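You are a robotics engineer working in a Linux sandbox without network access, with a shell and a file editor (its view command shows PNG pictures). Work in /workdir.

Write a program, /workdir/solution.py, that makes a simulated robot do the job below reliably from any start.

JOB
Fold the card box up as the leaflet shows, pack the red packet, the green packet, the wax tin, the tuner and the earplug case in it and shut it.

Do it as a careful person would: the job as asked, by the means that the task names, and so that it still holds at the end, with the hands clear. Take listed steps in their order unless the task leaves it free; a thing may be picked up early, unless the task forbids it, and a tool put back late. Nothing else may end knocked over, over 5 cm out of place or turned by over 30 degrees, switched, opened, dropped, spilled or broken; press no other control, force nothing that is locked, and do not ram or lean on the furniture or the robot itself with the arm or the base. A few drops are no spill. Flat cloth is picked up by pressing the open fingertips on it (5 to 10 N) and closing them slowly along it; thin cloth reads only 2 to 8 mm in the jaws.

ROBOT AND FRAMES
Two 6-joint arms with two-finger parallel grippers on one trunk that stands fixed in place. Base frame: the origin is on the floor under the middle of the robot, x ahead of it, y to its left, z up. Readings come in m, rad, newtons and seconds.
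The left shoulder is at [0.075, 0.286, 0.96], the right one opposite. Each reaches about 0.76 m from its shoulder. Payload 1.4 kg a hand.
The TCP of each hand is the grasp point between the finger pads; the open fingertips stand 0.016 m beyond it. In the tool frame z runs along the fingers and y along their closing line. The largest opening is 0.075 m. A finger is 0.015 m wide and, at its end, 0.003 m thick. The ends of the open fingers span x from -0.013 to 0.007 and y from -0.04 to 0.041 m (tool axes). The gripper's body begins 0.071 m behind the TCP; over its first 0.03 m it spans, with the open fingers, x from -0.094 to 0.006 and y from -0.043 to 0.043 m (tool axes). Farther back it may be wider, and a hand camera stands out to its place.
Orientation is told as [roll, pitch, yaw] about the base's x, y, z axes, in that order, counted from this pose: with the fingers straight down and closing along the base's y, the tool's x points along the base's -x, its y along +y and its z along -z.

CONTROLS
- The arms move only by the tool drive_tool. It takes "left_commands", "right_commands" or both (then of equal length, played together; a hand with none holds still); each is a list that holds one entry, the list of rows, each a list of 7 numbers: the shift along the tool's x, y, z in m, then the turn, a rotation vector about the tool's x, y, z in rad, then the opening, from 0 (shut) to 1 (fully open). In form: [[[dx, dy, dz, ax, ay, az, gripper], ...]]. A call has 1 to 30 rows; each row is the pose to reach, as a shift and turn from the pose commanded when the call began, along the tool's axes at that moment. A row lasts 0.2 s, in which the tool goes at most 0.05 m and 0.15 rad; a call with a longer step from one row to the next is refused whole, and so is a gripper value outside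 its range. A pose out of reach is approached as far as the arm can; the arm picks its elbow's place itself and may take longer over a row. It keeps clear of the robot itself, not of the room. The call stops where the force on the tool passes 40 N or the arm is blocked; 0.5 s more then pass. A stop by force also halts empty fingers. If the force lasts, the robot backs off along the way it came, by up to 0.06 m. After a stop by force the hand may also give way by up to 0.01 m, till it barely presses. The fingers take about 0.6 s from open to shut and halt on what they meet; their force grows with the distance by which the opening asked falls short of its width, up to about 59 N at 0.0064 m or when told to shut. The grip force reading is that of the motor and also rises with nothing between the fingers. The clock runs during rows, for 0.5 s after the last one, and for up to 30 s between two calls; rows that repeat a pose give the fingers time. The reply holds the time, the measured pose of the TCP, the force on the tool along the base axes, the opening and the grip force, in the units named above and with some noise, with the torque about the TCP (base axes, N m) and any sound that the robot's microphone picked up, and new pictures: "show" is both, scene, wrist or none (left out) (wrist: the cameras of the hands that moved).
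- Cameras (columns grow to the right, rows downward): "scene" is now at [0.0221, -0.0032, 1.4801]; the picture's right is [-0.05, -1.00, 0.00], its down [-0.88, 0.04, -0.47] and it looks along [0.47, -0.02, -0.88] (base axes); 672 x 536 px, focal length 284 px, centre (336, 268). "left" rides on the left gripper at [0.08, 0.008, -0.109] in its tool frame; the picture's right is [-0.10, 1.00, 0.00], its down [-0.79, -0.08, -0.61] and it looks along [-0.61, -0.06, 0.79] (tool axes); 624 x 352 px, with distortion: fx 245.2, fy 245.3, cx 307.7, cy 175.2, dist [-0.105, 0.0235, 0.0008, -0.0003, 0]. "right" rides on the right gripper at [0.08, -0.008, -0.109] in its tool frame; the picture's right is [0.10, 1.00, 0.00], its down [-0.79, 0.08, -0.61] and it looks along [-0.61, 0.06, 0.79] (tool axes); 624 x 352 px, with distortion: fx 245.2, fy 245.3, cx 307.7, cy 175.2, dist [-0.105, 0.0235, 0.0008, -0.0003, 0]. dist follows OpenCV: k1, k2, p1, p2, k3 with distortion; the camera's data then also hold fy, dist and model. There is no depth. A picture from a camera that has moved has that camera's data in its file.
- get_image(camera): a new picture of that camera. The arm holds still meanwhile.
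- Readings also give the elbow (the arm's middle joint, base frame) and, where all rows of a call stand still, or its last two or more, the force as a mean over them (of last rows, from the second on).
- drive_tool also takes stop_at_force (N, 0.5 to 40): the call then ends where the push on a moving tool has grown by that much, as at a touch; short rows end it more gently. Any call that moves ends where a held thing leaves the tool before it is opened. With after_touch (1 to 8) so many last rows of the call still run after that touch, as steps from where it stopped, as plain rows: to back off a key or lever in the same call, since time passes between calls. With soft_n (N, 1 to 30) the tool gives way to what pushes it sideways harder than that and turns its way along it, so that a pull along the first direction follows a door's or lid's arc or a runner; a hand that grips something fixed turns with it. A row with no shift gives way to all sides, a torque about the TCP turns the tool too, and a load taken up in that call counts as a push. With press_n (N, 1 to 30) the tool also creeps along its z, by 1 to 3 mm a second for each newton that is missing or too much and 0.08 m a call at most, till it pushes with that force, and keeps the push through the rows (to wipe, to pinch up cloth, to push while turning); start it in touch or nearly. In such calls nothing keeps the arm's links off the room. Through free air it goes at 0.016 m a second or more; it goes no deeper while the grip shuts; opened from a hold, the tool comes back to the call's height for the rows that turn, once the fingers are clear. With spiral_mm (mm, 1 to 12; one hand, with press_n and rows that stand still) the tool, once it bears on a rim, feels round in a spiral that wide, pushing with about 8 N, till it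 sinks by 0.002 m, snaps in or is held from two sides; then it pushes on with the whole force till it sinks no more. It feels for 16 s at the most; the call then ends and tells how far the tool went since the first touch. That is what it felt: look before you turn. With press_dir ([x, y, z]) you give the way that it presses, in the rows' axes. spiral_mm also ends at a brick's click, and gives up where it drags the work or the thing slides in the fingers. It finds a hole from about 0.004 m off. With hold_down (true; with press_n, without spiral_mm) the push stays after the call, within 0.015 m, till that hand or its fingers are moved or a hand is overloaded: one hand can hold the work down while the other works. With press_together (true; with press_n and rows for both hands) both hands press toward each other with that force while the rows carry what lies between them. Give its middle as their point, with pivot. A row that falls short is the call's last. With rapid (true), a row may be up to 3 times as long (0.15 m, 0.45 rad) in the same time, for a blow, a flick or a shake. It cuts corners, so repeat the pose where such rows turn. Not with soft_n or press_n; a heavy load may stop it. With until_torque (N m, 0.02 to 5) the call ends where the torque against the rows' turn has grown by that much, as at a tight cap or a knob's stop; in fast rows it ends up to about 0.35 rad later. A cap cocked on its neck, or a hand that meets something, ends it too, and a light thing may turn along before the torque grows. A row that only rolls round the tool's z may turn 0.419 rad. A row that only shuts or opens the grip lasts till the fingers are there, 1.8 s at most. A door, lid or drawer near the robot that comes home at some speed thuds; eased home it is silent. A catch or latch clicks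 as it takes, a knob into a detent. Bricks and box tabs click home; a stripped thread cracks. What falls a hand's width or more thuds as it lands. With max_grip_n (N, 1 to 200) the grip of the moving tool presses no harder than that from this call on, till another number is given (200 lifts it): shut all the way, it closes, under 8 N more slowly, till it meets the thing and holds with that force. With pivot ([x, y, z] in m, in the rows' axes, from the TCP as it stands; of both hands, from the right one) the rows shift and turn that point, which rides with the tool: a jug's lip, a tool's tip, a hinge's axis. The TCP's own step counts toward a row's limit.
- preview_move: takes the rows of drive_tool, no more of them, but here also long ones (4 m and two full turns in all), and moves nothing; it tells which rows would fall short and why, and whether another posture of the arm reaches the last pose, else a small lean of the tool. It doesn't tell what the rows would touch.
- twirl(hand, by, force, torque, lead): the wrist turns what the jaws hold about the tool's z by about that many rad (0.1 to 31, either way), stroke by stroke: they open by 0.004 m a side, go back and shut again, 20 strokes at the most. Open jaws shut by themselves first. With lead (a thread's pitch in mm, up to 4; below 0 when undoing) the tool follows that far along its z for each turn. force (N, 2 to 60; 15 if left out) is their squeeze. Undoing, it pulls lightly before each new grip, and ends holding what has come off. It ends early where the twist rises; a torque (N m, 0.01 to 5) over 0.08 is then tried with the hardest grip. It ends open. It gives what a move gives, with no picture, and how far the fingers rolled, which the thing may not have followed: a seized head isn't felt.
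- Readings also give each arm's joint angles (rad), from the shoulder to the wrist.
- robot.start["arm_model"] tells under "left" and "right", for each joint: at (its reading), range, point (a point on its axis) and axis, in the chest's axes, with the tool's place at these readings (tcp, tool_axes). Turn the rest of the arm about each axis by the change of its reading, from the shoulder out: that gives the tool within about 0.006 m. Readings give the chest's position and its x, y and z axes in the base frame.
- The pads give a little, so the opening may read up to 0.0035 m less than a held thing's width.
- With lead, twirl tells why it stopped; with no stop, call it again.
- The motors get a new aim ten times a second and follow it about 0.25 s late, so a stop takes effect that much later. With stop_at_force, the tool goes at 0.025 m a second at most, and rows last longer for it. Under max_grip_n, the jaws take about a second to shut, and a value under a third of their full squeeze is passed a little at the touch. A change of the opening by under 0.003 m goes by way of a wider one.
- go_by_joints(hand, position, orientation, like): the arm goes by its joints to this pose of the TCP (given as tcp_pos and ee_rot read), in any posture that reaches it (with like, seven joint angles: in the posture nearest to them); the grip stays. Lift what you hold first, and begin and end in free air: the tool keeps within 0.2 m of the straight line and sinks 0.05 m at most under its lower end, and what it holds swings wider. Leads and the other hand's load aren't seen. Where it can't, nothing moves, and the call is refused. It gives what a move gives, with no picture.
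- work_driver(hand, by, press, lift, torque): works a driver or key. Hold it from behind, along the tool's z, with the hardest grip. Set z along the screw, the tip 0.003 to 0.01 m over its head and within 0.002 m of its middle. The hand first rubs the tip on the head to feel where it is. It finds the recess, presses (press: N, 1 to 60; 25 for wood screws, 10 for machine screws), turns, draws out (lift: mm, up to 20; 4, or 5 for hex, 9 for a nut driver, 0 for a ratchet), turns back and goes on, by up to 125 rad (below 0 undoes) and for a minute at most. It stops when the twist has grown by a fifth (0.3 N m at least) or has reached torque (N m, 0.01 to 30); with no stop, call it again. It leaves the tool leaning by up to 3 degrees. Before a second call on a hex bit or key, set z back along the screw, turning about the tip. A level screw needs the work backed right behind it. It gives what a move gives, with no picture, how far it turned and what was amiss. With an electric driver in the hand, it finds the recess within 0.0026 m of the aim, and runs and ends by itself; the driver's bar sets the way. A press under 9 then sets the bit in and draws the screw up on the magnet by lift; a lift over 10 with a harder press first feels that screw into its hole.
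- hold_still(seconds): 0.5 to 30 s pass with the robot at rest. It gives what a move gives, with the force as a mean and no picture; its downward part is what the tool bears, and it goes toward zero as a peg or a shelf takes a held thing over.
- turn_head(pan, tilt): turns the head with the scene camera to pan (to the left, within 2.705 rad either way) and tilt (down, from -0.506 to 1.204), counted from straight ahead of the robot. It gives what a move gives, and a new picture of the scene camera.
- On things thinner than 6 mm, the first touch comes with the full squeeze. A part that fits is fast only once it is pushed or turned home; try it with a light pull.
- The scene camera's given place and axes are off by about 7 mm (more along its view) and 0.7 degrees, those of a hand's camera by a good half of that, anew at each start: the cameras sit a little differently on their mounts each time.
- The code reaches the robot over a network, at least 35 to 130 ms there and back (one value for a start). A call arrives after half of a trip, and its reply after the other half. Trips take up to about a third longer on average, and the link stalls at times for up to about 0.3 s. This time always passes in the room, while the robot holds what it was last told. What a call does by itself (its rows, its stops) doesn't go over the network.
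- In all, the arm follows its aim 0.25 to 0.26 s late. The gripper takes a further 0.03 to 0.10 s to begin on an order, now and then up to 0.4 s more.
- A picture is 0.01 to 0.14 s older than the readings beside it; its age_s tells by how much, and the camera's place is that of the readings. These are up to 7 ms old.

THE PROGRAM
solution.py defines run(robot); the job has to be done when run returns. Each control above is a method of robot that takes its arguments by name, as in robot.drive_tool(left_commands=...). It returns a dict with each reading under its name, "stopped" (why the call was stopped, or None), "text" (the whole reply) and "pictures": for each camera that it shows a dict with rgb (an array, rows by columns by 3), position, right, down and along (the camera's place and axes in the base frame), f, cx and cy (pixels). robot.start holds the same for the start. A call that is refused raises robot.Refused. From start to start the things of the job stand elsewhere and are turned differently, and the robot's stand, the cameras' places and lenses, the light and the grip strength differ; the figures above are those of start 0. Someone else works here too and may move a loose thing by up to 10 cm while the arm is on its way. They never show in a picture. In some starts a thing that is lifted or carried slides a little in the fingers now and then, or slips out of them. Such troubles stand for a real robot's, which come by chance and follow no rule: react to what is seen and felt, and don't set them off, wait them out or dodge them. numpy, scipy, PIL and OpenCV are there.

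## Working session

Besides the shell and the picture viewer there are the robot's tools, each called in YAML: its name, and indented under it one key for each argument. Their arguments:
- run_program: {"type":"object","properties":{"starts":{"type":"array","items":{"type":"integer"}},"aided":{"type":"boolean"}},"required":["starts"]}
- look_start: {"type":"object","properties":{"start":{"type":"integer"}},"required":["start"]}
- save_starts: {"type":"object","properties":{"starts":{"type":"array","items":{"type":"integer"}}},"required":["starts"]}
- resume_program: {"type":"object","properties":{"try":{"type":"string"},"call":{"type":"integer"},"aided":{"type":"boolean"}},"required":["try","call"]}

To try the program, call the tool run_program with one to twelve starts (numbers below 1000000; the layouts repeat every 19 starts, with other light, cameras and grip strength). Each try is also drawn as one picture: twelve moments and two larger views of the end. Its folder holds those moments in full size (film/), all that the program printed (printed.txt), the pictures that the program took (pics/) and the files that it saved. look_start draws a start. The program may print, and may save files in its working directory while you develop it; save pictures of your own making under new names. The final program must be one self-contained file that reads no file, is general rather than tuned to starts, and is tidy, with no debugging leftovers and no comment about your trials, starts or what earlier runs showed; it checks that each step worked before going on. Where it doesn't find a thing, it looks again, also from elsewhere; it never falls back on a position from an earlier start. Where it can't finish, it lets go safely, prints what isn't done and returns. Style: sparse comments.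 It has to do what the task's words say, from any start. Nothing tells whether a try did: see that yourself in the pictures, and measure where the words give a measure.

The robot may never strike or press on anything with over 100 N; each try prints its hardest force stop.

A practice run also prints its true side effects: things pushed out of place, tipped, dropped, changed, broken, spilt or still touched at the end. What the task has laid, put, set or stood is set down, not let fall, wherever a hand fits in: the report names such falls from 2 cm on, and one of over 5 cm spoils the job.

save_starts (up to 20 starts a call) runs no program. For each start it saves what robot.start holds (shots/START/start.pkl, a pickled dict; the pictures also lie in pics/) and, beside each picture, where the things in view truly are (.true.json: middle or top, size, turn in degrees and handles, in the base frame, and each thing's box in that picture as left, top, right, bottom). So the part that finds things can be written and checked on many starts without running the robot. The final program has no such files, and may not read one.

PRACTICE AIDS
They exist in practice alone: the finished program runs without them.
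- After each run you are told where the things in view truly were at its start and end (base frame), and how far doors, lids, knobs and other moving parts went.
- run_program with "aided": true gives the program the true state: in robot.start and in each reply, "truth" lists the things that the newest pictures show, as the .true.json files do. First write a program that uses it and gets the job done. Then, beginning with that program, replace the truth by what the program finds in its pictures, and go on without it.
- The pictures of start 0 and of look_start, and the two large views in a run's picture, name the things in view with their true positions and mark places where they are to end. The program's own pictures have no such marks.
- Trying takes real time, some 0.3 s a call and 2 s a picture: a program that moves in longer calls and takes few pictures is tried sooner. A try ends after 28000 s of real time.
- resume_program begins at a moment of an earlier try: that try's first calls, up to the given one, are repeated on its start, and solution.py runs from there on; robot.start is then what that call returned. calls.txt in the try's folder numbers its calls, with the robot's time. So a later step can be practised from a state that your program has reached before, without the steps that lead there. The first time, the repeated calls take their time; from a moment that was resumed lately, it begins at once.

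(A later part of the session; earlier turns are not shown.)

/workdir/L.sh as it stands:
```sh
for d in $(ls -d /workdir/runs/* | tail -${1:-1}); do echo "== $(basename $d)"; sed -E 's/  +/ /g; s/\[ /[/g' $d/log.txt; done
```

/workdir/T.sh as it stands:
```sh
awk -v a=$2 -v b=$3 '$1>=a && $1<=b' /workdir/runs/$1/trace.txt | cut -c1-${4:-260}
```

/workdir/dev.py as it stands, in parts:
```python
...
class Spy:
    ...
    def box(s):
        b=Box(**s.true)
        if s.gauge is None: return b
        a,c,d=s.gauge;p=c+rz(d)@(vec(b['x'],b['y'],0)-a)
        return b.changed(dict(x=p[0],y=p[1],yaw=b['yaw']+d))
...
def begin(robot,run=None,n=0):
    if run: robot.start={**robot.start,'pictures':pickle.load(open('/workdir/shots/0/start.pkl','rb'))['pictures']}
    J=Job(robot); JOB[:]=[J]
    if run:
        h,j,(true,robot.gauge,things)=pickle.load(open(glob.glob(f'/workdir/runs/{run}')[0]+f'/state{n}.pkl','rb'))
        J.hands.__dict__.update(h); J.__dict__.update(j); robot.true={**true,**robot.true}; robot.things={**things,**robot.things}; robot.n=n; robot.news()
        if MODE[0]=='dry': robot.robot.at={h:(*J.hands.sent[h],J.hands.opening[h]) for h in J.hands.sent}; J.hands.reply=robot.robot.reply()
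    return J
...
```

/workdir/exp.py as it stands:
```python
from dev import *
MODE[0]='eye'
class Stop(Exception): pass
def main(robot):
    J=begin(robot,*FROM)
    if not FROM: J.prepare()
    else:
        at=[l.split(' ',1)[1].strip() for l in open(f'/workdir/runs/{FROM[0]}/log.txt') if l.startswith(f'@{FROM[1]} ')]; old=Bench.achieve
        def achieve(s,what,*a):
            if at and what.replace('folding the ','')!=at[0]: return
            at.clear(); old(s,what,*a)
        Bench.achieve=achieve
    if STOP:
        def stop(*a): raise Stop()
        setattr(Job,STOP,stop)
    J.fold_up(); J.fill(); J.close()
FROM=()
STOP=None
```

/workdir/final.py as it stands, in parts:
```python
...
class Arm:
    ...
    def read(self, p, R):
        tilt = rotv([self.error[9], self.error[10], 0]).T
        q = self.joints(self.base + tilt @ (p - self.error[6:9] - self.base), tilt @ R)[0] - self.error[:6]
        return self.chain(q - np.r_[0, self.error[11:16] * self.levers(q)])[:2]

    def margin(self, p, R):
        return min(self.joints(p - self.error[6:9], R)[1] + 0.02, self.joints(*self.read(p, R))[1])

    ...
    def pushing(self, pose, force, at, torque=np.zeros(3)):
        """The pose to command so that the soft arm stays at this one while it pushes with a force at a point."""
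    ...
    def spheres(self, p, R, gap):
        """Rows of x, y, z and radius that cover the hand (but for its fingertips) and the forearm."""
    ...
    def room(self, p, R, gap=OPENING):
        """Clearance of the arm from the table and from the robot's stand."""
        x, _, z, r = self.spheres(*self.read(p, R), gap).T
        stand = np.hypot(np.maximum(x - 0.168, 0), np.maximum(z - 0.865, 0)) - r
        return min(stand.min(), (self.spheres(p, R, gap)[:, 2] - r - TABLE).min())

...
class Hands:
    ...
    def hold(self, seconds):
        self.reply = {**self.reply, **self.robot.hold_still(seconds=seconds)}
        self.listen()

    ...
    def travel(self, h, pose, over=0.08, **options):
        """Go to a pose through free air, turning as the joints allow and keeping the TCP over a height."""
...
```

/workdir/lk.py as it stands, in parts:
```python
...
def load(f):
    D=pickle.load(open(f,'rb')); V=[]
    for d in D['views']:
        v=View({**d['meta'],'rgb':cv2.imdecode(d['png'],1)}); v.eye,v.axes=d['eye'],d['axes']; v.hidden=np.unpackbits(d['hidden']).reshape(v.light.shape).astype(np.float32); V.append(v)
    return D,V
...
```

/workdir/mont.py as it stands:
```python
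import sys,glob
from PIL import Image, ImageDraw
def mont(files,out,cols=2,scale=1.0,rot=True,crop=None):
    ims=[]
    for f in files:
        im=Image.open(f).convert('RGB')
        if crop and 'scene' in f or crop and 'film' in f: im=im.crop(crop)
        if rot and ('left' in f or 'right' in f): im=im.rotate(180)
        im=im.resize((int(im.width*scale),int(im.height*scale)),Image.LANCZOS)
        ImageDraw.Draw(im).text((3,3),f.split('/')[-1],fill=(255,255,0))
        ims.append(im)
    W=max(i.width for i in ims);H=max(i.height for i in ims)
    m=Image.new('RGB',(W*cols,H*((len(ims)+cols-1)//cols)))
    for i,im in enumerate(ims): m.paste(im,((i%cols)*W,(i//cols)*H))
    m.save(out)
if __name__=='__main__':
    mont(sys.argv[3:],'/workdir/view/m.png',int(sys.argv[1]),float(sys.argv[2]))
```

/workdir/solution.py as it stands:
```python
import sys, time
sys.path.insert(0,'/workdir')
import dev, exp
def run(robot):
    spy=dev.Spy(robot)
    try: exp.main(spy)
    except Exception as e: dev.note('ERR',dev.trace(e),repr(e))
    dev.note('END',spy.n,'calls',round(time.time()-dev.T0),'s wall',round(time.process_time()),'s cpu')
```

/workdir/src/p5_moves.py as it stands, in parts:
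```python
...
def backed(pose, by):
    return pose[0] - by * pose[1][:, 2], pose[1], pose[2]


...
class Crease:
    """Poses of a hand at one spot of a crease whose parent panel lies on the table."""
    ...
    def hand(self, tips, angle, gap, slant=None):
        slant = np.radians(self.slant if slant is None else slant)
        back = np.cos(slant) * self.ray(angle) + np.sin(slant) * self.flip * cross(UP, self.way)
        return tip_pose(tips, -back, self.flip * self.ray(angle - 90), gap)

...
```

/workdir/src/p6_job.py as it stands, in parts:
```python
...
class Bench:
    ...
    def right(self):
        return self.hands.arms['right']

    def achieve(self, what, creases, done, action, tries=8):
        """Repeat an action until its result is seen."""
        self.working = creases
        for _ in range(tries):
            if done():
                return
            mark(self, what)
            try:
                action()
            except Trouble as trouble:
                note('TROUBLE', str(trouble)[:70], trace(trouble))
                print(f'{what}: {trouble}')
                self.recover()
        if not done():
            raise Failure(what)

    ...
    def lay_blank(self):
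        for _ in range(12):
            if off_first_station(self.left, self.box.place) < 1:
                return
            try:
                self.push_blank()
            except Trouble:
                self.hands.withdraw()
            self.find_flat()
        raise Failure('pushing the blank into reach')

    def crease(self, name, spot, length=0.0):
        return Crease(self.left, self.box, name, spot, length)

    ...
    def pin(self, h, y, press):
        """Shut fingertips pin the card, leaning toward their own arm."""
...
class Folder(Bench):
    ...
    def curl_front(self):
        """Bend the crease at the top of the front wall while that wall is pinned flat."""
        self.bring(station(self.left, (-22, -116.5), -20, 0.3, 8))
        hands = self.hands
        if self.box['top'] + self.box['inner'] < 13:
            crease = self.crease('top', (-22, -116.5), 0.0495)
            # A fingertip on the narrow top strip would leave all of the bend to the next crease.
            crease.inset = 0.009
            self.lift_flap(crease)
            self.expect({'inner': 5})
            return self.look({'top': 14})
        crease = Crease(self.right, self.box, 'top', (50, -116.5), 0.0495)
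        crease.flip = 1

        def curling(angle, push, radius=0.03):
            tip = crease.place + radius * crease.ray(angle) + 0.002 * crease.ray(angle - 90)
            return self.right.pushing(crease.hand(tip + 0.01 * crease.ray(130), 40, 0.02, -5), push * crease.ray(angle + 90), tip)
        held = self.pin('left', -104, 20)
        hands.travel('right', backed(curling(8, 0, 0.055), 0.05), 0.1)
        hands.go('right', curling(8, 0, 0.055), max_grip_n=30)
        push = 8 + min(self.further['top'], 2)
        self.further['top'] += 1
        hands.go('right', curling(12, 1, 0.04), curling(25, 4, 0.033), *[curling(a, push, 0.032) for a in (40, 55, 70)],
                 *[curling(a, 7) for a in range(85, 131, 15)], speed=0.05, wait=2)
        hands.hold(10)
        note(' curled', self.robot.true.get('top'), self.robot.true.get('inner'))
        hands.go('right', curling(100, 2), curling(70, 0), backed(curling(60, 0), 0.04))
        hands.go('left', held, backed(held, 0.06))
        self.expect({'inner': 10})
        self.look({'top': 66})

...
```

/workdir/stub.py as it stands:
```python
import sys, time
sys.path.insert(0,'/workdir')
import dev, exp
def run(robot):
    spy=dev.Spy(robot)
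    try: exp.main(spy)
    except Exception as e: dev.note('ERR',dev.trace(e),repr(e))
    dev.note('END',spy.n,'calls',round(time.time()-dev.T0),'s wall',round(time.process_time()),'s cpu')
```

View /workdir/runs/088_start38/film.png

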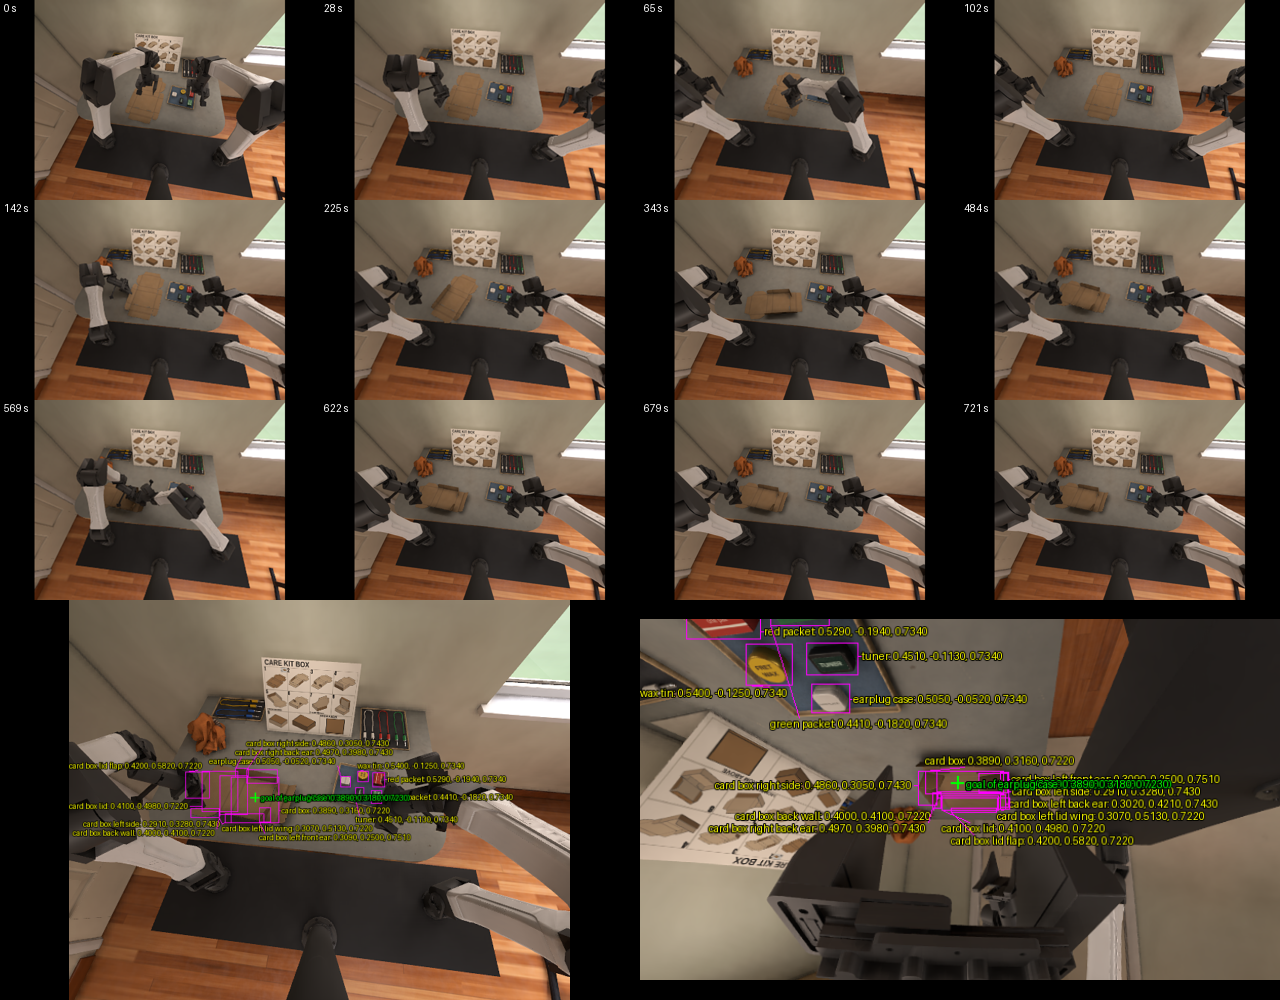

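```bash
cd /workdir && for s in 40 41 42 47 48 49 52 54 56; do echo == $s; awk '/^@.*bending/{p=1} /^@.*locking/{p=0} p' runs/088_start$s/log.txt | grep -v '^@' | sed -E 's/![a-z]+[+-][0-9]+//g' | tr '\n' '|' | tr -s ' ' | cut -c1-420; echo;  done; cat dry.py
```

```text
== 40
 > x=354 y=316 yaw=-11 ls=78 | lift 55.0 23| > top=6 inner=4 ?top5| lift 55.0 44| > top=12 inner=9 ?top15| curled 108.8 22.5| > top=60 ?top63|

== 41
 > x=384 y=305 yaw=-12 rs=79| lift 55.0 22| > top=8 ?top-1| lift 55.0 45| > inner=5 top=14 ?top14| curled 114.1 15.7| > top=62 ?top63|

== 42
 > x=386 y=299 yaw=-11| lift 55.0 46| > top=13 ?top13| curled 120.9 10.4| > top=67 ?top64|

== 47
 > x=393 y=304 yaw=-11 rs=79 | lift 43.75 23| > top=4 ?top-1| lift 55.0 39| > inner=15 ?top14| curled 98.5 33.2| > top=54 ?top63|

== 48
 > x=393 y=302 yaw=-12 rs=79| lift 32.5 34| > top=3 ?top-4| lift 55.0 44| > inner=11 ?top12| curled 103.4 27.5| > top=57 ?top64|

== 49
 > x=382 y=306 yaw=-11| lift 55.0 45| > top=8 inner=6 ?top12| curled 110.2 18.8| > top=60 ?top63|

== 52
 > x=399 y=300 yaw=-12 rs=79| lift 32.5 36| > top=3 ?top-5| lift 43.75 28| > ?top-6| lift 55.0 44| > y=308 inner=11 ?top13| curled 106.5 27.9| > top=55 ?top57|

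== 54
 > x=370 y=311 yaw=-12 ls=78| lift 32.5 28| > top=4 ?top-2| lift 32.5 29| > ?top-1| lift 55.0 39| > inner=13 ?top13| curled 102.1 29.5| > top=57 ?top64|

== 56
 > x=391 y=311 yaw=-12 ls=83| lift 32.5 21| > ?top-6| lift 32.5 33| > ?top-6| lift 32.5 22| > ?top-6| lift 55.0 28| > inner=12 ?top12| curled 101.8 30.2| > top=55 ?top65|

import dev,traceback
from dev import *
dev.MODE[0]='dry'; dev.Hands.picture=lambda s,n:None
dev.note=lambda *a:a[0] in('unreachable','TROUBLE') and print(*a)
r=dev.Fake(); robot=dev.Spy(r)
try:
    J=begin(robot); J.box=Box(.37,.17,-97); J.clutter=Clutter.__new__(Clutter); J.clutter.distance=np.ones((200,260))
    J.fold_up(); J.find_goods()
    for n in GOODS: r.held=GOODS[n][0][1]/1e3; J.pack(n)
    J.fill(); J.close(); print('dry ok',r.rows*.2,'s',robot.n,'calls')
except Exception as e: print('DRY ERR',[f'{f.name}:{f.lineno}' for f in traceback.extract_tb(e.__traceback__)][1:],repr(e))
```

```bash
cd /workdir && for s in 56 42; do echo == $s; a=$(grep -m1 bending runs/088_start$s/log.txt | cut -d' ' -f1 | tr -d @); b=$(grep -m1 locking runs/088_start$s/log.txt | cut -d' ' -f1 | tr -d @); sh T.sh 088_start$s $a $b 120 | grep -E 'lift_flap:1(28|29|31)'; done
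```

```text
== 56
167 lift_flap:128 l(-21,-139,2) e(9,5,28) F(-1,-1,20) g58.9/0 
168 lift_flap:129 l(-22,-138,2) e(9,5,28) F(2,-1,19) g57.4/12 
169 lift_flap:131 l(-22,-137,6) e(11,-2,27) F(3,-1,18) g56.9/11 top=6 inner=5
170 lift_flap:131 l(-22,-137,10) e(11,-10,29) F(0,-1,19) g50.7/7 top=12 inner=11
171 lift_flap:131 l(-21,-128,8) e(8,-11,27) F(1,1,15) g20.8/0 top=0 inner=-0
180 lift_flap:128 l(-21,-140,2) e(9,4,28) F(0,-1,21) g59.1/0 
181 lift_flap:129 l(-22,-138,2) e(9,5,28) F(-0,-2,19) g56.1/14 
182 lift_flap:131 l(-22,-138,6) e(11,-2,27) F(1,-1,20) g55.8/12 top=6 inner=5
183 lift_flap:131 l(-22,-135,11) e(11,-9,29) F(-0,-2,18) g55.2/8 top=12 inner=11
184 lift_flap:131 l(-21,-127,10) e(8,-10,29) F(-4,-0,20) g33.2/0 top=1 inner=-1
193 lift_flap:128 l(-21,-140,2) e(9,3,28) F(2,-1,19) g60.3/0 
194 lift_flap:129 l(-21,-138,2) e(9,5,28) F(-2,-0,20) g57.5/14 
195 lift_flap:131 l(-21,-137,6) e(11,-2,28) F(2,-1,20) g56.8/12 top=6 inner=4
196 lift_flap:131 l(-22,-135,11) e(11,-9,29) F(1,-1,18) g56.3/8 top=12 inner=10
197 lift_flap:131 l(-21,-125,8) e(9,-8,27) F(-2,1,16) g21.5/0 top=1 inner=-1
207 lift_flap:128 l(-21,-139,2) e(10,4,28) F(0,-1,20) g58.5/0 
208 lift_flap:129 l(-21,-139,2) e(9,4,28) F(1,-1,20) g57.3/9 
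209 lift_flap:131 l(-21,-138,6) e(12,-3,28) F(2,-2,20) g57.0/7 top=6 inner=4
210 lift_flap:131 l(-21,-139,10) e(12,-13,29) F(1,-2,19) g45.9/5 top=11 inner=10
211 lift_flap:131 l(-21,-137,13) e(9,-20,32) F(-1,-3,17) g45.5/14 inner=19
212 lift_flap:131 l(-21,-135,17) e(5,-23,33) F(-2,-3,15) g44.8/10 inner=30
213 lift_flap:131 l(-21,-126,14) e(2,-19,28) F(1,1,10) g27.5/0 top=2 inner=12
== 42
174 lift_flap:128 l(-21,-138,1) e(9,4,29) F(2,-2,21) g59.1/0 
175 lift_flap:129 l(-22,-138,1) e(9,4,29) F(2,-1,21) g58.4/11 
176 lift_flap:131 l(-22,-137,6) e(12,-3,28) F(3,-3,20) g57.7/9 top=6 inner=6
177 lift_flap:131 l(-22,-134,10) e(13,-10,30) F(1,-1,21) g56.9/8 top=12 inner=12
178 lift_flap:131 l(-22,-132,15) e(11,-16,34) F(-0,-1,21) g55.5/8 top=22 inner=15
179 lift_flap:131 l(-21,-131,18) e(7,-20,35) F(3,-2,17) g50.2/6 top=32
180 lift_flap:131 l(-21,-131,20) e(3,-24,34) F(-1,-3,12) g45.5/10 top=36
```

```bash
cd /workdir && cat > t30.py <<'E'
import dev
from dev import *
for run,n in (('088_start38',177),('088_start38',190),('088_start42',185),('088_start40',238),('088_start52',248)):
    h,j,_=pickle.load(open(f'runs/{run}/state{n}.pkl','rb')); arm=h['arms']['right']; L=h['arms']['left']; box=j['box']
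    c=Crease(arm,box,'top',(50,-116.5),.0495); c.flip=1
    k=Crease(L,box,'back',(-15,-104),0); pin=k.hand(k.place+.003*UP,48,0,0); pin2=L.pushing(pin,-20*UP,k.place)
    print(run,n,box.place*[1e3,1e3,1],np.degrees(arm.error[5]))
    for lean in (34,40,46):
      o=[]
      for sl in (-20,-12,-5,2,10):
        def curling(angle,push,radius=.03):
            tip=c.place+radius*c.ray(angle)+.002*c.ray(angle-90)
            return arm.pushing(c.hand(tip+.01*c.ray(lean+90),lean,.02,sl),push*c.ray(angle+90),tip)
        P=[curling(5,0,.055),curling(25,4),*[curling(a,10) for a in(40,55,70)],*[curling(a,7) for a in range(85,131,15)]]
        m=[arm.margin(*p[:2]) for p in P]
        d=min((np.linalg.norm(a[:,None,:3]-b[None,:,:3],axis=2)-a[:,None,3]-b[None,:,3]).min() for a in [L.spheres(*pin),L.spheres(*pin2)] for b in [arm.spheres(*p) for p in P])
        o.append(f'{sl}: m{min(m):.2f}@{np.argmin(m)} room{min(arm.room(*p) for p in P)*1e3:.0f} near{d*1e3:.0f}')
      print('  ',lean,' | '.join(o))
E
python t30.py; for d in runs/083_* runs/08[012]_*; do echo -n "$(basename $d): "; awk '/^@.*bending/{p=1} /^@.*locking/{p=0} p' $d/log.txt | grep -v '^@' | sed -E 's/![a-z]+[+-][0-9]+//g; s/(x|y|yaw|ls|rs)=-?[0-9]+//g' | tr '\n' '|' | tr -s ' ' | cut -c1-200; echo;  done
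```

```text
088_start38 177 [392.5 309.5 -11.9] 2.979866327789132
   34 -20: m0.21@2 room8 near23 | -12: m0.17@2 room13 near29 | -5: m0.14@2 room17 near34 | 2: m0.09@2 room19 near37 | 10: m0.01@0 room19 near39
   40 -20: m0.18@2 room12 near18 | -12: m0.14@2 room17 near24 | -5: m0.10@2 room21 near30 | 2: m0.05@2 room24 near32 | 10: m-0.02@0 room23 near34
   46 -20: m0.16@2 room15 near14 | -12: m0.12@2 room21 near19 | -5: m0.08@2 room25 near23 | 2: m0.03@2 room28 near26 | 10: m-0.05@0 room28 near27
088_start38 190 [385.9 313.6  -7. ] 2.979866327789132
   34 -20: m0.14@2 room8 near23 | -12: m0.10@2 room13 near28 | -5: m0.06@2 room17 near33 | 2: m0.00@0 room19 near35 | 10: m-0.09@0 room19 near36
   40 -20: m0.11@2 room12 near18 | -12: m0.07@2 room17 near23 | -5: m0.02@2 room21 near28 | 2: m-0.04@0 room24 near30 | 10: m-0.13@0 room23 near32
   46 -20: m0.08@2 room15 near14 | -12: m0.04@2 room21 near18 | -5: m-0.01@2 room25 near23 | 2: m-0.07@0 room28 near25 | 10: m-0.16@0 room28 near27
088_start42 185 [373.7 293.7 -11. ] 1.6820434433201938
   34 -20: m0.22@2 room8 near22 | -12: m0.19@2 room13 near28 | -5: m0.15@2 room17 near34 | 2: m0.10@2 room19 near37 | 10: m0.02@0 room19 near39
   40 -20: m0.19@2 room12 near18 | -12: m0.16@2 room17 near24 | -5: m0.11@2 room21 near30 | 2: m0.06@2 room24 near33 | 10: m-0.02@0 room23 near35
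   46 -20: m0.17@2 room15 near13 | -12: m0.13@2 room21 near19 | -5: m0.09@2 room25 near23 | 2: m0.03@2 room28 near26 | 10: m-0.05@0 room28 near27
088_start40 238 [357.9 321.1 -11.8] -1.426067480805365
   34 -20: m0.31@2 room8 near22 | -12: m0.28@2 room13 near29 | -5: m0.25@2 room17 near35 | 2: m0.20@2 room19 near38 | 10: m0.14@2 room19 near40
   40 -20: m0.29@2 room12 near18 | -12: m0.26@2 room17 near24 | -5: m0.22@2 room21 near30 | 2: m0.18@2 room24 near34 | 10: m0.11@2 room23 near35
   46 -20: m0.28@2 room15 near14 | -12: m0.24@2 room21 near20 | -5: m0.20@2 room25 near23 | 2: m0.15@2 room28 near26 | 10: m0.08@2 room28 near27
088_start52 248 [384.4 298.3 -11.8] -3.727269034535399
   34 -20: m0.28@2 room8 near22 | -12: m0.25@2 room13 near29 | -5: m0.21@2 room17 near34 | 2: m0.17@2 room19 near37 | 10: m0.10@2 room19 near39
   40 -20: m0.26@2 room12 near18 | -12: m0.22@2 room17 near24 | -5: m0.19@2 room21 near30 | 2: m0.14@2 room24 near33 | 10: m0.07@2 room23 near35
   46 -20: m0.24@2 room15 near14 | -12: m0.20@2 room21 near19 | -5: m0.16@2 room25 near23 | 2: m0.12@2 room28 near26 | 10: m0.05@2 room28 near27
083_start20:  > | lift 32.5 30| > top=3 ?top-6| lift 55.0 39| > inner=16 ?top14| curled 98.9 34.9| > top=57 inner=20 ?top67|

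083_start24:  > | lift 55.0 44| > top=6 inner=15 ?top15| curled 97.4 33.4| > top=56 inner=19 ?top66|

083_start25:  > | lift 55.0 43| > top=4 inner=17 ?top16| curled 97.8 37.7| > top=57 inner=21 ?top68|

083_start27:  > | lift 55.0 39| > inner=20 ?top14| curled 11.6 128.6| > top=4 inner=76 ?top64|

083_start31:  > | lift 55.0 45| > top=12 inner=7 ?top14| curled 115.4 19.0| > top=68 inner=10 ?top67|

083_start32:  > | lift 55.0 44| > top=6 inner=15 ?top15| curled 100.5 33.2| > top=58 inner=19 ?top67|

083_start34:  > | lift 55.0 44| > inner=14 top=7 ?top14| curled 102.0 32.0| > inner=18 top=59 ?top67|

083_start36:  > | lift 55.0 43| > inner=15 top=5 ?top14| curled 17.8 26.9| > inner=17 top=9 ?top14| curled 101.5 33.8| > top=59 ?top67|

080_start11:  > | lift 55.0 44| > top=5 inner=14 ?top14| curled 16.7 28.2| > top=7 inner=17 ?top14| curled 88.2 33.8| > top=48 ?top54|

080_start18:  > | lift 55.0 44| > top=6 inner=15 ?top15| curled 100.5 34.0| > top=58 inner=19 ?top67|

080_start3:  > | lift 55.0 45| > top=11 inner=8 ?top14| curled 112.4 19.8| > top=66 inner=10 ?top67|

080_start4:  > | lift 55.0 45| > inner=7 top=12 ?top15| curled 112.5 17.8| > inner=10 top=66 ?top67|

080_start7:  > | lift 55.0 44| > top=5 inner=16 ?top14| curled 16.4 29.7| > top=7 inner=18 ?top14| curled 92.9 40.5| > top=54 inner=22 ?top66|

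080_start9:  > | lift 55.0 44| > top=6 inner=15 ?top14| curled 97.8 33.0| > top=57 inner=18 ?top66|
```

```bash
cd /workdir && python - <<'E'
import re
f='src/p6_job.py'; s=open(f).read()
old=s[s.index("        def curling(angle, push, radius=0.03):"):s.index("        hands.hold(10)")]
new='''        def curling(angle, push, radius=0.03, gap=0.02):
            tip = crease.place + radius * crease.ray(angle) + 0.002 * crease.ray(angle - 90)
            return self.right.pushing(crease.hand(tip + gap / 2 * crease.ray(127), 37, gap, -12), push * crease.ray(angle + 90), tip)
        held = self.pin('left', -104, 20)
        hands.travel('right', backed(curling(4, 0, 0.06, 0.05), 0.05), 0.1)
        hands.go('right', curling(4, 0, 0.06, 0.05), max_grip_n=200)
        push = 9 + min(self.further['top'], 1)
        self.further['top'] += 1
        # Pushing near the crease loads it more than the next one, which is to stay straight.
        hands.go('right', curling(5, 0, 0.046, 0.045), curling(12, 1, 0.036, 0.038), curling(25, 4, 0.025, 0.028),
                 curling(40, push, 0.024), curling(55, push, 0.026), curling(70, 8),
                 *[curling(a, 7) for a in range(85, 131, 15)], speed=0.05, wait=2)
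'''
s=s.replace(old,new).replace('crease.inset = 0.009','crease.inset = 0.005').replace('action, tries=8','action, tries=12').replace("for _ in range(12):\n            if off_first","for _ in range(20):\n            if off_first")
open(f,'w').write(s)
f='exp.py'; s=open(f).read()
s=s.replace("    J=begin(robot,*FROM)\n","""    global FROM
    if isinstance(FROM,list):
        def off(c):
            h=pickle.load(open(f'/workdir/runs/{c[0]}/state{c[1]}.pkl','rb'))[0]
            return sum(np.linalg.norm(h['sent'][k][0]-robot.start[k+'_tcp_pos']) for k in h['sent'])
        FROM=min(FROM,key=off)
    J=begin(robot,*FROM)
""")
open(f,'w').write(s)
E
grep bending runs/083_start27/log.txt; head -3 runs/083_start27/calls.txt; python dry.py
```

```text
@183 bending the top of the front wall
@207 bending the top of the front wall
1 2.2 s drive_tool
2 7.2 s drive_tool
3 8.6 s turn_head
ROOM 0.001 left 3 ['fold_flap:176', 'let_go:157']
dry ok 684.2 s 373 calls
```

```bash
cd /workdir && python - <<'E'
f='exp.py'; s=open(f).read()
a=s.index("            h=pickle.load"); b=s.index("        FROM=min")
s=s[:a]+"            return abs(float(open(f'/workdir/runs/{c[0]}/calls.txt').readlines()[c[1]-1].split()[1])-robot.start['t'])\n"+s[b:]
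s=s.replace("FROM=()","FROM=[('083_start27',207),('088_start38',177),('088_start38',213)]").replace("STOP=None","STOP='roll_front'")
open(f,'w').write(s)
E
sed -n 207p runs/083_start27/calls.txt; sed -n '177p;213p' runs/088_start38/calls.txt; cp stub.py solution.py
```

```text
207 526.4 s get_image
177 484.6 s get_image
213 580.2 s get_image
```

resume_program:
  try: "083_start27"
  call: 207
  aided: true

```text
start 27: the program ran to its end; ended at 1014 s after 168 calls; force stops 0; side effects: none; picture: runs/089_start27/film.png
truly, at the start (base frame, m): card box middle [0.394, 0.086, 0.721], turned -12.0 degrees; red packet middle [0.486, -0.279, 0.734], turned -125.0 degrees; card box inside top [0.395, 0.088, 0.723], turned -12.0 degrees; green packet middle [0.435, -0.352, 0.734], turned -125.0 degrees; wax tin middle [0.43, -0.237, 0.734], turned -125.0 degrees; tuner middle [0.378, -0.311, 0.734], turned -125.0 degrees; earplug case middle [0.348, -0.235, 0.734], turned -125.0 degrees; card box left front ear middle [0.262, 0.016, 0.721], turned to -0.0 degrees (shut 90.0, open 0.0); goods tray middle [0.404, -0.274, 0.726], turned -125.0 degrees; card box front wall middle [0.374, -0.006, 0.721], turned to -0.0 degrees (shut 90.0, open 0.0); card box wall top middle [0.369, -0.032, 0.721], turned to -0.0 degrees (shut 90.0, open 0.0); card box inner wall middle [0.363, -0.056, 0.721], turned to 0.0 degrees (shut 90.0, open 0.0); card box left side middle [0.283, 0.11, 0.721], turned to 0.0 degrees (shut 90.0, open 0.0); card box left back ear middle [0.303, 0.202, 0.721], turned to 0.0 degrees (shut 90.0, open 0.0); card box right front ear middle [0.485, -0.033, 0.721], turned to -0.0 degrees (shut 90.0, open 0.0); card box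 back wall middle [0.415, 0.178, 0.721], turned to -0.0 degrees (shut 90.0, open 0.0)
truly, at the end (base frame, m): card box middle [0.4, 0.303, 0.722], turned -11.0 degrees; red packet middle [0.486, -0.279, 0.734], turned -125.0 degrees; card box inside top [0.4, 0.304, 0.723], turned -11.0 degrees; green packet middle [0.435, -0.352, 0.734], turned -125.0 degrees; wax tin middle [0.43, -0.237, 0.734], turned -125.0 degrees; earplug case middle [0.348, -0.235, 0.734], turned -125.0 degrees; card box left back ear middle [0.322, 0.414, 0.743], turned to -0.6 degrees (shut 90.0, open 0.0); card box left side middle [0.304, 0.322, 0.743], turned to 74.3 degrees (shut 90.0, open 0.0); card box left lid wing middle [0.334, 0.505, 0.722], turned to 0.1 degrees (shut 90.0, open 0.0); card box back wall middle [0.418, 0.395, 0.721], turned to -0.0 degrees (shut 90.0, open 0.0); card box left front ear middle [0.315, 0.242, 0.751], turned to 74.3 degrees (shut 90.0, open 0.0); card box lid middle [0.435, 0.482, 0.721], turned to 0.0 degrees (shut 90.0, open 0.0); goods tray middle [0.404, -0.274, 0.726], turned -125.0 degrees; card box right back ear middle [0.512, 0.376, 0.743], turned to -0.7 degrees (shut 90.0, open 0.0); card box lid flap middle [0.452, 0.565, 0.722], turned to 0.0 degrees (shut 90.0, open 0.0); card box front wall middle [0.381, 0.21, 0.721], turned to -0.0 degrees (shut 90.0, open 0.0)
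truly, parts that move: card box left front ear turns from 90 (shut) to 0 (open) degrees: -0 at the start, -5.6 to 126.7 on the way, 74.3 at the end; card box front wall turns from 90 (shut) to 0 (open) degrees: -0 at the start, -0.2 to 0.3 on the way, -0 at the end; card box wall top turns from 90 (shut) to 0 (open) degrees: -0 at the start, -0.3 to 26.3 on the way, 20.1 at the end; card box inner wall turns from 90 (shut) to 0 (open) degrees: 0 at the start, 0 to 50 on the way, 17.5 at the end; card box left side turns from 90 (shut) to 0 (open) degrees: 0 at the start, 0 to 138.4 on the way, 74.3 at the end; card box left back ear turns from 90 (shut) to 0 (open) degrees: 0 at the start, -5.8 to 0.1 on the way, -0.6 at the end; card box right front ear turns from 90 (shut) to 0 (open) degrees: -0 at the start, -4.9 to 123.1 on the way, 71.9 at the end; card box back wall turns from 90 (shut) to 0 (open) degrees: -0 at the start, -0.1 to 0.3 on the way, -0 at the end
```

resume_program:
  try: "088_start38"
  call: 213
  aided: true

```text
start 38: the program ran to its end; ended at 1072 s after 168 calls; force stops 0; side effects: none; picture: runs/090_start38/film.png
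truly, at the start (base frame, m): card box middle [0.404, 0.181, 0.721], turned -97.0 degrees; red packet middle [0.529, -0.194, 0.734], turned 172.0 degrees; card box inside top [0.406, 0.18, 0.723], turned -97.0 degrees; green packet middle [0.441, -0.182, 0.734], turned 172.0 degrees; wax tin middle [0.54, -0.125, 0.734], turned 172.0 degrees; tuner middle [0.451, -0.113, 0.734], turned 172.0 degrees; earplug case middle [0.505, -0.052, 0.734], turned 172.0 degrees; card box right side middle [0.39, 0.067, 0.721], turned to 0.0 degrees (shut 90.0, open 0.0); card box front wall middle [0.311, 0.192, 0.721], turned to -0.0 degrees (shut 90.0, open 0.0); card box right front ear middle [0.294, 0.079, 0.721], turned to -0.0 degrees (shut 90.0, open 0.0); card box wall top middle [0.285, 0.195, 0.721], turned to -0.0 degrees (shut 90.0, open 0.0); card box inner wall middle [0.26, 0.198, 0.721], turned to 0.0 degrees (shut 90.0, open 0.0); card box back wall middle [0.498, 0.169, 0.721], turned to -0.0 degrees (shut 90.0, open 0.0); card box right back ear middle [0.483, 0.056, 0.721], turned to 0.0 degrees (shut 90.0, open 0.0); goods tray middle [0.496, -0.119, 0.726], turned 172.0 degrees; card box left side middle [0.418, 0.294, 0.721], turned to 0.0 degrees (shut 90.0, open 0.0)
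truly, at the end (base frame, m): card box middle [0.386, 0.306, 0.722], turned -6.0 degrees; red packet middle [0.529, -0.194, 0.734], turned 172.0 degrees; card box inside top [0.386, 0.308, 0.723], turned -6.0 degrees; green packet middle [0.441, -0.182, 0.734], turned 172.0 degrees; wax tin middle [0.54, -0.125, 0.734], turned 172.0 degrees; tuner middle [0.451, -0.113, 0.734], turned 172.0 degrees; earplug case middle [0.505, -0.052, 0.734], turned 172.0 degrees; card box left back ear middle [0.298, 0.41, 0.743], turned to -0.6 degrees (shut 90.0, open 0.0); card box left lid wing middle [0.302, 0.502, 0.722], turned to 0.1 degrees (shut 90.0, open 0.0); card box left side middle [0.289, 0.316, 0.743], turned to 73.1 degrees (shut 90.0, open 0.0); card box back wall middle [0.396, 0.4, 0.721], turned to -0.0 degrees (shut 90.0, open 0.0); card box lid middle [0.405, 0.489, 0.721], turned to 0.0 degrees (shut 90.0, open 0.0); card box left front ear middle [0.307, 0.239, 0.751], turned to 75.6 degrees (shut 90.0, open 0.0); card box lid flap middle [0.414, 0.573, 0.722], turned to 0.0 degrees (shut 90.0, open 0.0); card box right back ear middle [0.494, 0.389, 0.743], turned to -0.6 degrees (shut 90.0, open 0.0); card box right side middle [0.484, 0.296, 0.743], turned to 73.3 degrees (shut 90.0, open 0.0)
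truly, parts that move: card box right side turns from 90 (shut) to 0 (open) degrees: 0 at the start, 0 to 138.9 on the way, 73.3 at the end; card box front wall turns from 90 (shut) to 0 (open) degrees: -0 at the start, -0.2 to 0.2 on the way, -0 at the end; card box right front ear turns from 90 (shut) to 0 (open) degrees: -0 at the start, -6.4 to 121.9 on the way, 71.3 at the end; card box wall top turns from 90 (shut) to 0 (open) degrees: -0 at the start, -0 to 44.8 on the way, 34.7 at the end; card box inner wall turns from 90 (shut) to 0 (open) degrees: 0 at the start, -0.7 to 15.3 on the way, -0.7 at the end; card box back wall turns from 90 (shut) to 0 (open) degrees: -0 at the start, -0.4 to 0.4 on the way, -0 at the end; card box right back ear turns from 90 (shut) to 0 (open) degrees: 0 at the start, -6.6 to 0.3 on the way, -0.6 at the end; card box left side turns from 90 (shut) to 0 (open) degrees: 0 at the start, 0 to 137.8 on the way, 73.1 at the end
```

```bash
cd /workdir; sh L.sh 2; for d in $(ls -d runs/* | tail -2); do grep curl_front $d/trace.txt | head -12 | cut -c1-130; done
```

```text
== 089_start27
@207 bending the top of the front wall
 curled 24.0 21.9
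 > top=18 inner=17 ?top23
@221 bending the top of the front wall
 curled 24.3 22.1
 > ?top25
@235 bending the top of the front wall
 curled 24.5 22.1
 > ?top26
@249 bending the top of the front wall
 curled 24.8 22.2
 > ?top26
@263 bending the top of the front wall
 curled 25.0 22.2
 > ?top24
@277 bending the top of the front wall
 curled 25.2 22.1
 > ?top26
@291 bending the top of the front wall
 curled 25.4 22.2
 > ?top24
@305 bending the top of the front wall
 curled 25.6 22.2
 > ?top25
@319 bending the top of the front wall
 curled 25.8 22.2
 > ?top25
@333 bending the top of the front wall
 curled 26.0 22.2
 > ?top25
@347 bending the top of the front wall
 curled 26.1 22.2
 > ?top26
@361 bending the top of the front wall
 curled 26.3 22.2
 > top=20 ?top26
ERR ['fold_up:471', 'achieve:38'] Failure('bending the top of the front wall')
END 375 calls 994 s wall 12 s cpu
== 090_start38
@213 bending the top of the front wall
 curled 39.1 0.7
 > top=38 !lfe+9 ?top30
@227 bending the top of the front wall
 curled 40.0 0.7
 > top=32 !lfe+9 ?top23
@241 bending the top of the front wall
 curled 41.0 0.8
 > !lfe+9 ?top25
@255 bending the top of the front wall
 curled 41.8 0.8
 > y=309 top=38 !lfe+9 ?top29
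@269 bending the top of the front wall
 curled 42.3 0.8
 > top=34 !lfe+9 ?top24
@283 bending the top of the front wall
 curled 42.6 0.9
 > top=36 !lfe+9 ?top27
@297 bending the top of the front wall
 curled 43.0 0.9
 > !lfe+9 ?top25
@311 bending the top of the front wall
 curled 43.4 0.9
 > top=34 !lfe+9 ?top24
@325 bending the top of the front wall
 curled 43.7 0.9
 > top=36 !lfe+9 ?top27
@339 bending the top of the front wall
 curled 44.1 0.9
 > !lfe+9 ?top25
@353 bending the top of the front wall
 curled 44.5 0.9
 > top=34 !lfe+9 ?top24
@367 bending the top of the front wall
 curled 44.7 0.9
 > !lfe+9 ?top25
ERR ['fold_up:471', 'achieve:38'] Failure('bending the top of the front wall')
END 381 calls 1251 s wall 11 s cpu
210 curl_front:280 r(40,-204,53) e(0,-3,0) F(-1,-3,3) g50.6/0 
211 curl_front:281 r(51,-162,27) e(1,-0,3) F(-2,-4,2) g50.6/0 
212 curl_front:285 r(34,-81,48) e(5,9,31) F(-4,-10,7) g20.0/0 top=24
213 curl_front:285 r(34,-81,48) e(5,9,31) F(-5,-10,8) g20.0/0 
215 curl_front:290 r(41,-157,56) e(-0,1,-2) F(2,4,-2) g20.1/0 top=18 inner=17
216 curl_front:291 l(-17,-65,47) e(-2,-1,-2) F(-1,-2,-1) g0.2/0 
224 curl_front:280 r(38,-202,54) e(-1,-1,1) F(-2,-2,3) g50.2/0 
225 curl_front:281 r(51,-161,26) e(1,0,2) F(-3,-4,3) g50.2/0 
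226 curl_front:285 r(34,-86,43) e(4,1,10) F(-3,-8,3) g20.2/0 top=24 inner=22
227 curl_front:285 r(33,-84,42) e(4,6,24) F(-3,-8,7) g20.3/0 
229 curl_front:290 r(39,-159,56) e(-2,-0,-1) F(2,5,-4) g20.3/0 top=18 inner=18
230 curl_front:291 l(-17,-67,50) e(-2,-3,0) F(2,-0,-1) g0.2/0 
216 curl_front:280 r(40,-204,54) e(1,-3,1) F(-0,-2,2) g50.0/0 
217 curl_front:281 r(51,-162,27) e(1,-1,3) F(-1,-5,4) g50.0/0 
218 curl_front:285 r(30,-84,37) e(1,1,4) F(-1,-5,2) g20.2/0 top=39
219 curl_front:285 r(30,-84,36) e(3,5,19) F(-4,-8,5) g20.2/0 
221 curl_front:290 r(39,-158,59) e(-3,1,1) F(3,3,-2) g20.2/0 
222 curl_front:291 l(-18,-64,47) e(-3,-0,-2) F(0,-0,-1) g0.2/9 
230 curl_front:280 r(40,-204,53) e(-0,-3,-0) F(1,-1,0) g50.0/0 
231 curl_front:281 r(48,-161,27) e(-2,1,3) F(-2,-5,3) g50.0/0 
232 curl_front:285 r(30,-82,46) e(1,3,13) F(-5,-10,7) g19.7/0 
233 curl_front:285 r(31,-81,44) e(3,8,27) F(-5,-10,8) g19.7/0 
235 curl_front:290 r(42,-160,54) e(1,-1,-4) F(-1,1,-3) g19.6/0 top=32
236 curl_front:291 l(-17,-68,49) e(-2,-4,0) F(-1,-1,-3) g0.1/0 
```

```bash
cd /workdir && ls runs/090_start38/film; sed -n '214,232p' runs/090_start38/calls.txt | tr '\n' ';'; grep hold_still runs/090_start38/calls.txt | tail -12 | tr '\n' ';'; echo; ls runs/089_start27/film;  grep hold_still runs/089_start27/calls.txt | tail -12 | tr '\n' ';'; uptime; nproc
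```

```text
00_0s.png
01_43s.png
02_85s.png
03_134s.png
04_225s.png
05_356s.png
06_450s.png
07_620s.png
08_743s.png
09_867s.png
10_990s.png
11_1072s.png
214 583.9 s drive_tool;215 585.7 s drive_tool;216 589.7 s drive_tool;217 590.7 s drive_tool;218 597.3 s drive_tool;219 598.7 s drive_tool;220 609.3 s hold_still;221 610.8 s drive_tool;222 612.1 s drive_tool;223 616.4 s drive_tool;224 620.0 s drive_tool;225 620.1 s get_image;226 620.2 s get_image;227 620.4 s get_image;228 624.8 s drive_tool;229 626.6 s drive_tool;230 630.6 s drive_tool;231 631.7 s drive_tool;232 638.4 s drive_tool;220 609.3 s hold_still;234 650.4 s hold_still;248 691.5 s hold_still;262 732.5 s hold_still;276 773.6 s hold_still;290 814.6 s hold_still;304 855.9 s hold_still;318 896.8 s hold_still;332 937.9 s hold_still;346 978.9 s hold_still;360 1019.7 s hold_still;374 1060.9 s hold_still;
00_0s.png
01_46s.png
02_92s.png
03_142s.png
04_208s.png
05_303s.png
06_506s.png
07_638s.png
08_729s.png
09_810s.png
10_932s.png
11_1014s.png
214 555.5 s hold_still;228 596.0 s hold_still;242 636.9 s hold_still;256 678.0 s hold_still;270 718.8 s hold_still;284 759.3 s hold_still;298 799.7 s hold_still;312 840.2 s hold_still;326 881.1 s hold_still;340 921.7 s hold_still;354 962.6 s hold_still;368 1003.0 s hold_still; 01:20:02 up 11:59,  0 users,  load average: 0.00, 0.00, 0.00
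2
```

```bash
cd /workdir && cp exp.py exp_main.py && cat > exp.py <<'E'
from dev import *
MODE[0]='eye'
def main(robot):
    self=J=begin(robot,'088_start38',213); hands=J.hands
    crease = Crease(self.right, self.box, 'top', (50, -116.5), 0.0495); crease.flip = 1
    def curling(angle, push, radius=0.03, gap=0.02):
        tip = crease.place + radius * crease.ray(angle) + 0.002 * crease.ray(angle - 90)
        return self.right.pushing(crease.hand(tip + gap / 2 * crease.ray(127), 37, gap, -12), push * crease.ray(angle + 90), tip)
    held = self.pin('left', -104, 20)
    hands.travel('right', backed(curling(4, 0, 0.06, 0.05), 0.05), 0.1)
    hands.go('right', curling(4, 0, 0.06, 0.05), max_grip_n=200)
    for p in (curling(5, 0, 0.046, 0.045), curling(12, 1, 0.036, 0.038), curling(25, 4, 0.025, 0.028), curling(40, 9, 0.024), curling(55, 9, 0.026), curling(70, 8)):
        hands.go('right',p,speed=.05,show='both')
E
```

```text
(no output)
```

resume_program:
  try: "088_start38"
  call: 213
  aided: true

```text
start 38: the program ran to its end; ended at 601 s after 10 calls; force stops 0; side effects: kit box front is still touched; picture: runs/091_start38/film.png
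truly, at the start (base frame, m): card box middle [0.404, 0.181, 0.721], turned -97.0 degrees; red packet middle [0.529, -0.194, 0.734], turned 172.0 degrees; card box inside top [0.406, 0.18, 0.723], turned -97.0 degrees; green packet middle [0.441, -0.182, 0.734], turned 172.0 degrees; wax tin middle [0.54, -0.125, 0.734], turned 172.0 degrees; tuner middle [0.451, -0.113, 0.734], turned 172.0 degrees; earplug case middle [0.505, -0.052, 0.734], turned 172.0 degrees; card box right side middle [0.39, 0.067, 0.721], turned to 0.0 degrees (shut 90.0, open 0.0); card box front wall middle [0.311, 0.192, 0.721], turned to -0.0 degrees (shut 90.0, open 0.0); card box right front ear middle [0.294, 0.079, 0.721], turned to -0.0 degrees (shut 90.0, open 0.0); card box wall top middle [0.285, 0.195, 0.721], turned to -0.0 degrees (shut 90.0, open 0.0); card box inner wall middle [0.26, 0.198, 0.721], turned to 0.0 degrees (shut 90.0, open 0.0); card box back wall middle [0.498, 0.169, 0.721], turned to -0.0 degrees (shut 90.0, open 0.0); card box right back ear middle [0.483, 0.056, 0.721], turned to 0.0 degrees (shut 90.0, open 0.0); goods tray middle [0.496, -0.119, 0.726], turned 172.0 degrees; card box left side middle [0.418, 0.294, 0.721], turned to 0.0 degrees (shut 90.0, open 0.0)
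truly, at the end (base frame, m): card box middle [0.389, 0.317, 0.722], turned -7.0 degrees; red packet middle [0.529, -0.194, 0.734], turned 172.0 degrees; card box inside top [0.389, 0.318, 0.723], turned -7.0 degrees; green packet middle [0.441, -0.182, 0.734], turned 172.0 degrees; wax tin middle [0.54, -0.125, 0.734], turned 172.0 degrees; tuner middle [0.451, -0.113, 0.734], turned 172.0 degrees; earplug case middle [0.505, -0.052, 0.734], turned 172.0 degrees; card box front wall middle [0.378, 0.223, 0.721], turned to -0.0 degrees (shut 90.0, open 0.0); card box wall top middle [0.375, 0.198, 0.724], turned to 38.9 degrees (shut 90.0, open 0.0); card box inner wall middle [0.373, 0.178, 0.74], turned to 0.7 degrees (shut 90.0, open 0.0); card box left front ear middle [0.309, 0.25, 0.751], turned to 75.9 degrees (shut 90.0, open 0.0); card box right front ear middle [0.452, 0.232, 0.751], turned to 71.6 degrees (shut 90.0, open 0.0); card box left side middle [0.291, 0.328, 0.743], turned to 73.1 degrees (shut 90.0, open 0.0); card box right side middle [0.486, 0.305, 0.743], turned to 73.2 degrees (shut 90.0, open 0.0); card box back wall middle [0.4, 0.41, 0.722], turned to -0.1 degrees (shut 90.0, open 0.0); card box left back ear middle [0.302, 0.421, 0.743], turned to -0.8 degrees (shut 90.0, open 0.0)
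truly, parts that move: card box right side turns from 90 (shut) to 0 (open) degrees: 0 at the start, 0 to 73.2 on the way, 73.2 at the end; card box front wall turns from 90 (shut) to 0 (open) degrees: -0 at the start, -0.1 to -0 on the way, -0 at the end; card box right front ear turns from 90 (shut) to 0 (open) degrees: -0 at the start, -0 to 71.6 on the way, 71.6 at the end; card box wall top turns from 90 (shut) to 0 (open) degrees: -0 at the start, -0 to 66 on the way, 38.9 at the end; card box inner wall turns from 90 (shut) to 0 (open) degrees: 0 at the start, 0 to 7.2 on the way, 0.7 at the end; card box back wall turns from 90 (shut) to 0 (open) degrees: -0 at the start, -0.1 to -0 on the way, -0.1 at the end; card box right back ear turns from 90 (shut) to 0 (open) degrees: 0 at the start, -0.8 to 0 on the way, -0.8 at the end; card box left side turns from 90 (shut) to 0 (open) degrees: 0 at the start, 0 to 73.1 on the way, 73.1 at the end
```

```bash
cd /workdir; d=$(ls -d runs/* | tail -1); cut -c1-130 $d/trace.txt; ls $d/pics | tail -24 | tr '\n' ' '; python mont.py 2 1 $(ls $d/pics/*right.png | tail -6)
```

```text
214 pin:223 l(-13,-100,26) e(2,4,1) F(4,1,-2) g20.6/0 x=389 y=317 yaw=-7 rs=73 rfe=72 top=34 ls=73 lfe=76
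215 pin:224 l(-12,-97,1) e(7,-23,45) F(1,2,18) g0.0/0 
216 main:10 r(40,-203,55) e(1,-3,2) F(-2,-4,2) g49.8/0 
217 main:11 r(51,-162,28) e(1,-1,4) F(-2,-3,3) g49.8/0 
218 main:13 r(52,-150,26) e(2,-1,5) F(-1,-2,0) g44.7/0 
219 main:13 r(53,-136,36) e(1,-1,4) F(0,-1,-2) g38.4/0 
220 main:13 r(55,-121,46) e(-1,-13,-19) F(-1,-3,-1) g27.7/0 top=66 inner=7
221 main:13 r(55,-81,118) e(2,-3,-8) F(1,-0,-1) g20.4/0 top=39 inner=1
222 main:13 r(47,-77,120) e(2,-3,-4) F(-2,-5,2) g20.4/0 
223 main:13 r(43,-79,106) e(2,-2,-0) F(-1,-2,-2) g20.4/0 
258_right.json 258_right.png 258_scene.json 258_scene.png 259_right.json 259_right.png 259_scene.json 259_scene.png 260_right.json 260_right.png 260_scene.json 260_scene.png 261_right.json 261_right.png 261_scene.json 261_scene.png 262_right.json 262_right.png 262_scene.json 262_scene.png 263_right.json 263_right.png 263_scene.json 263_scene.png 
```

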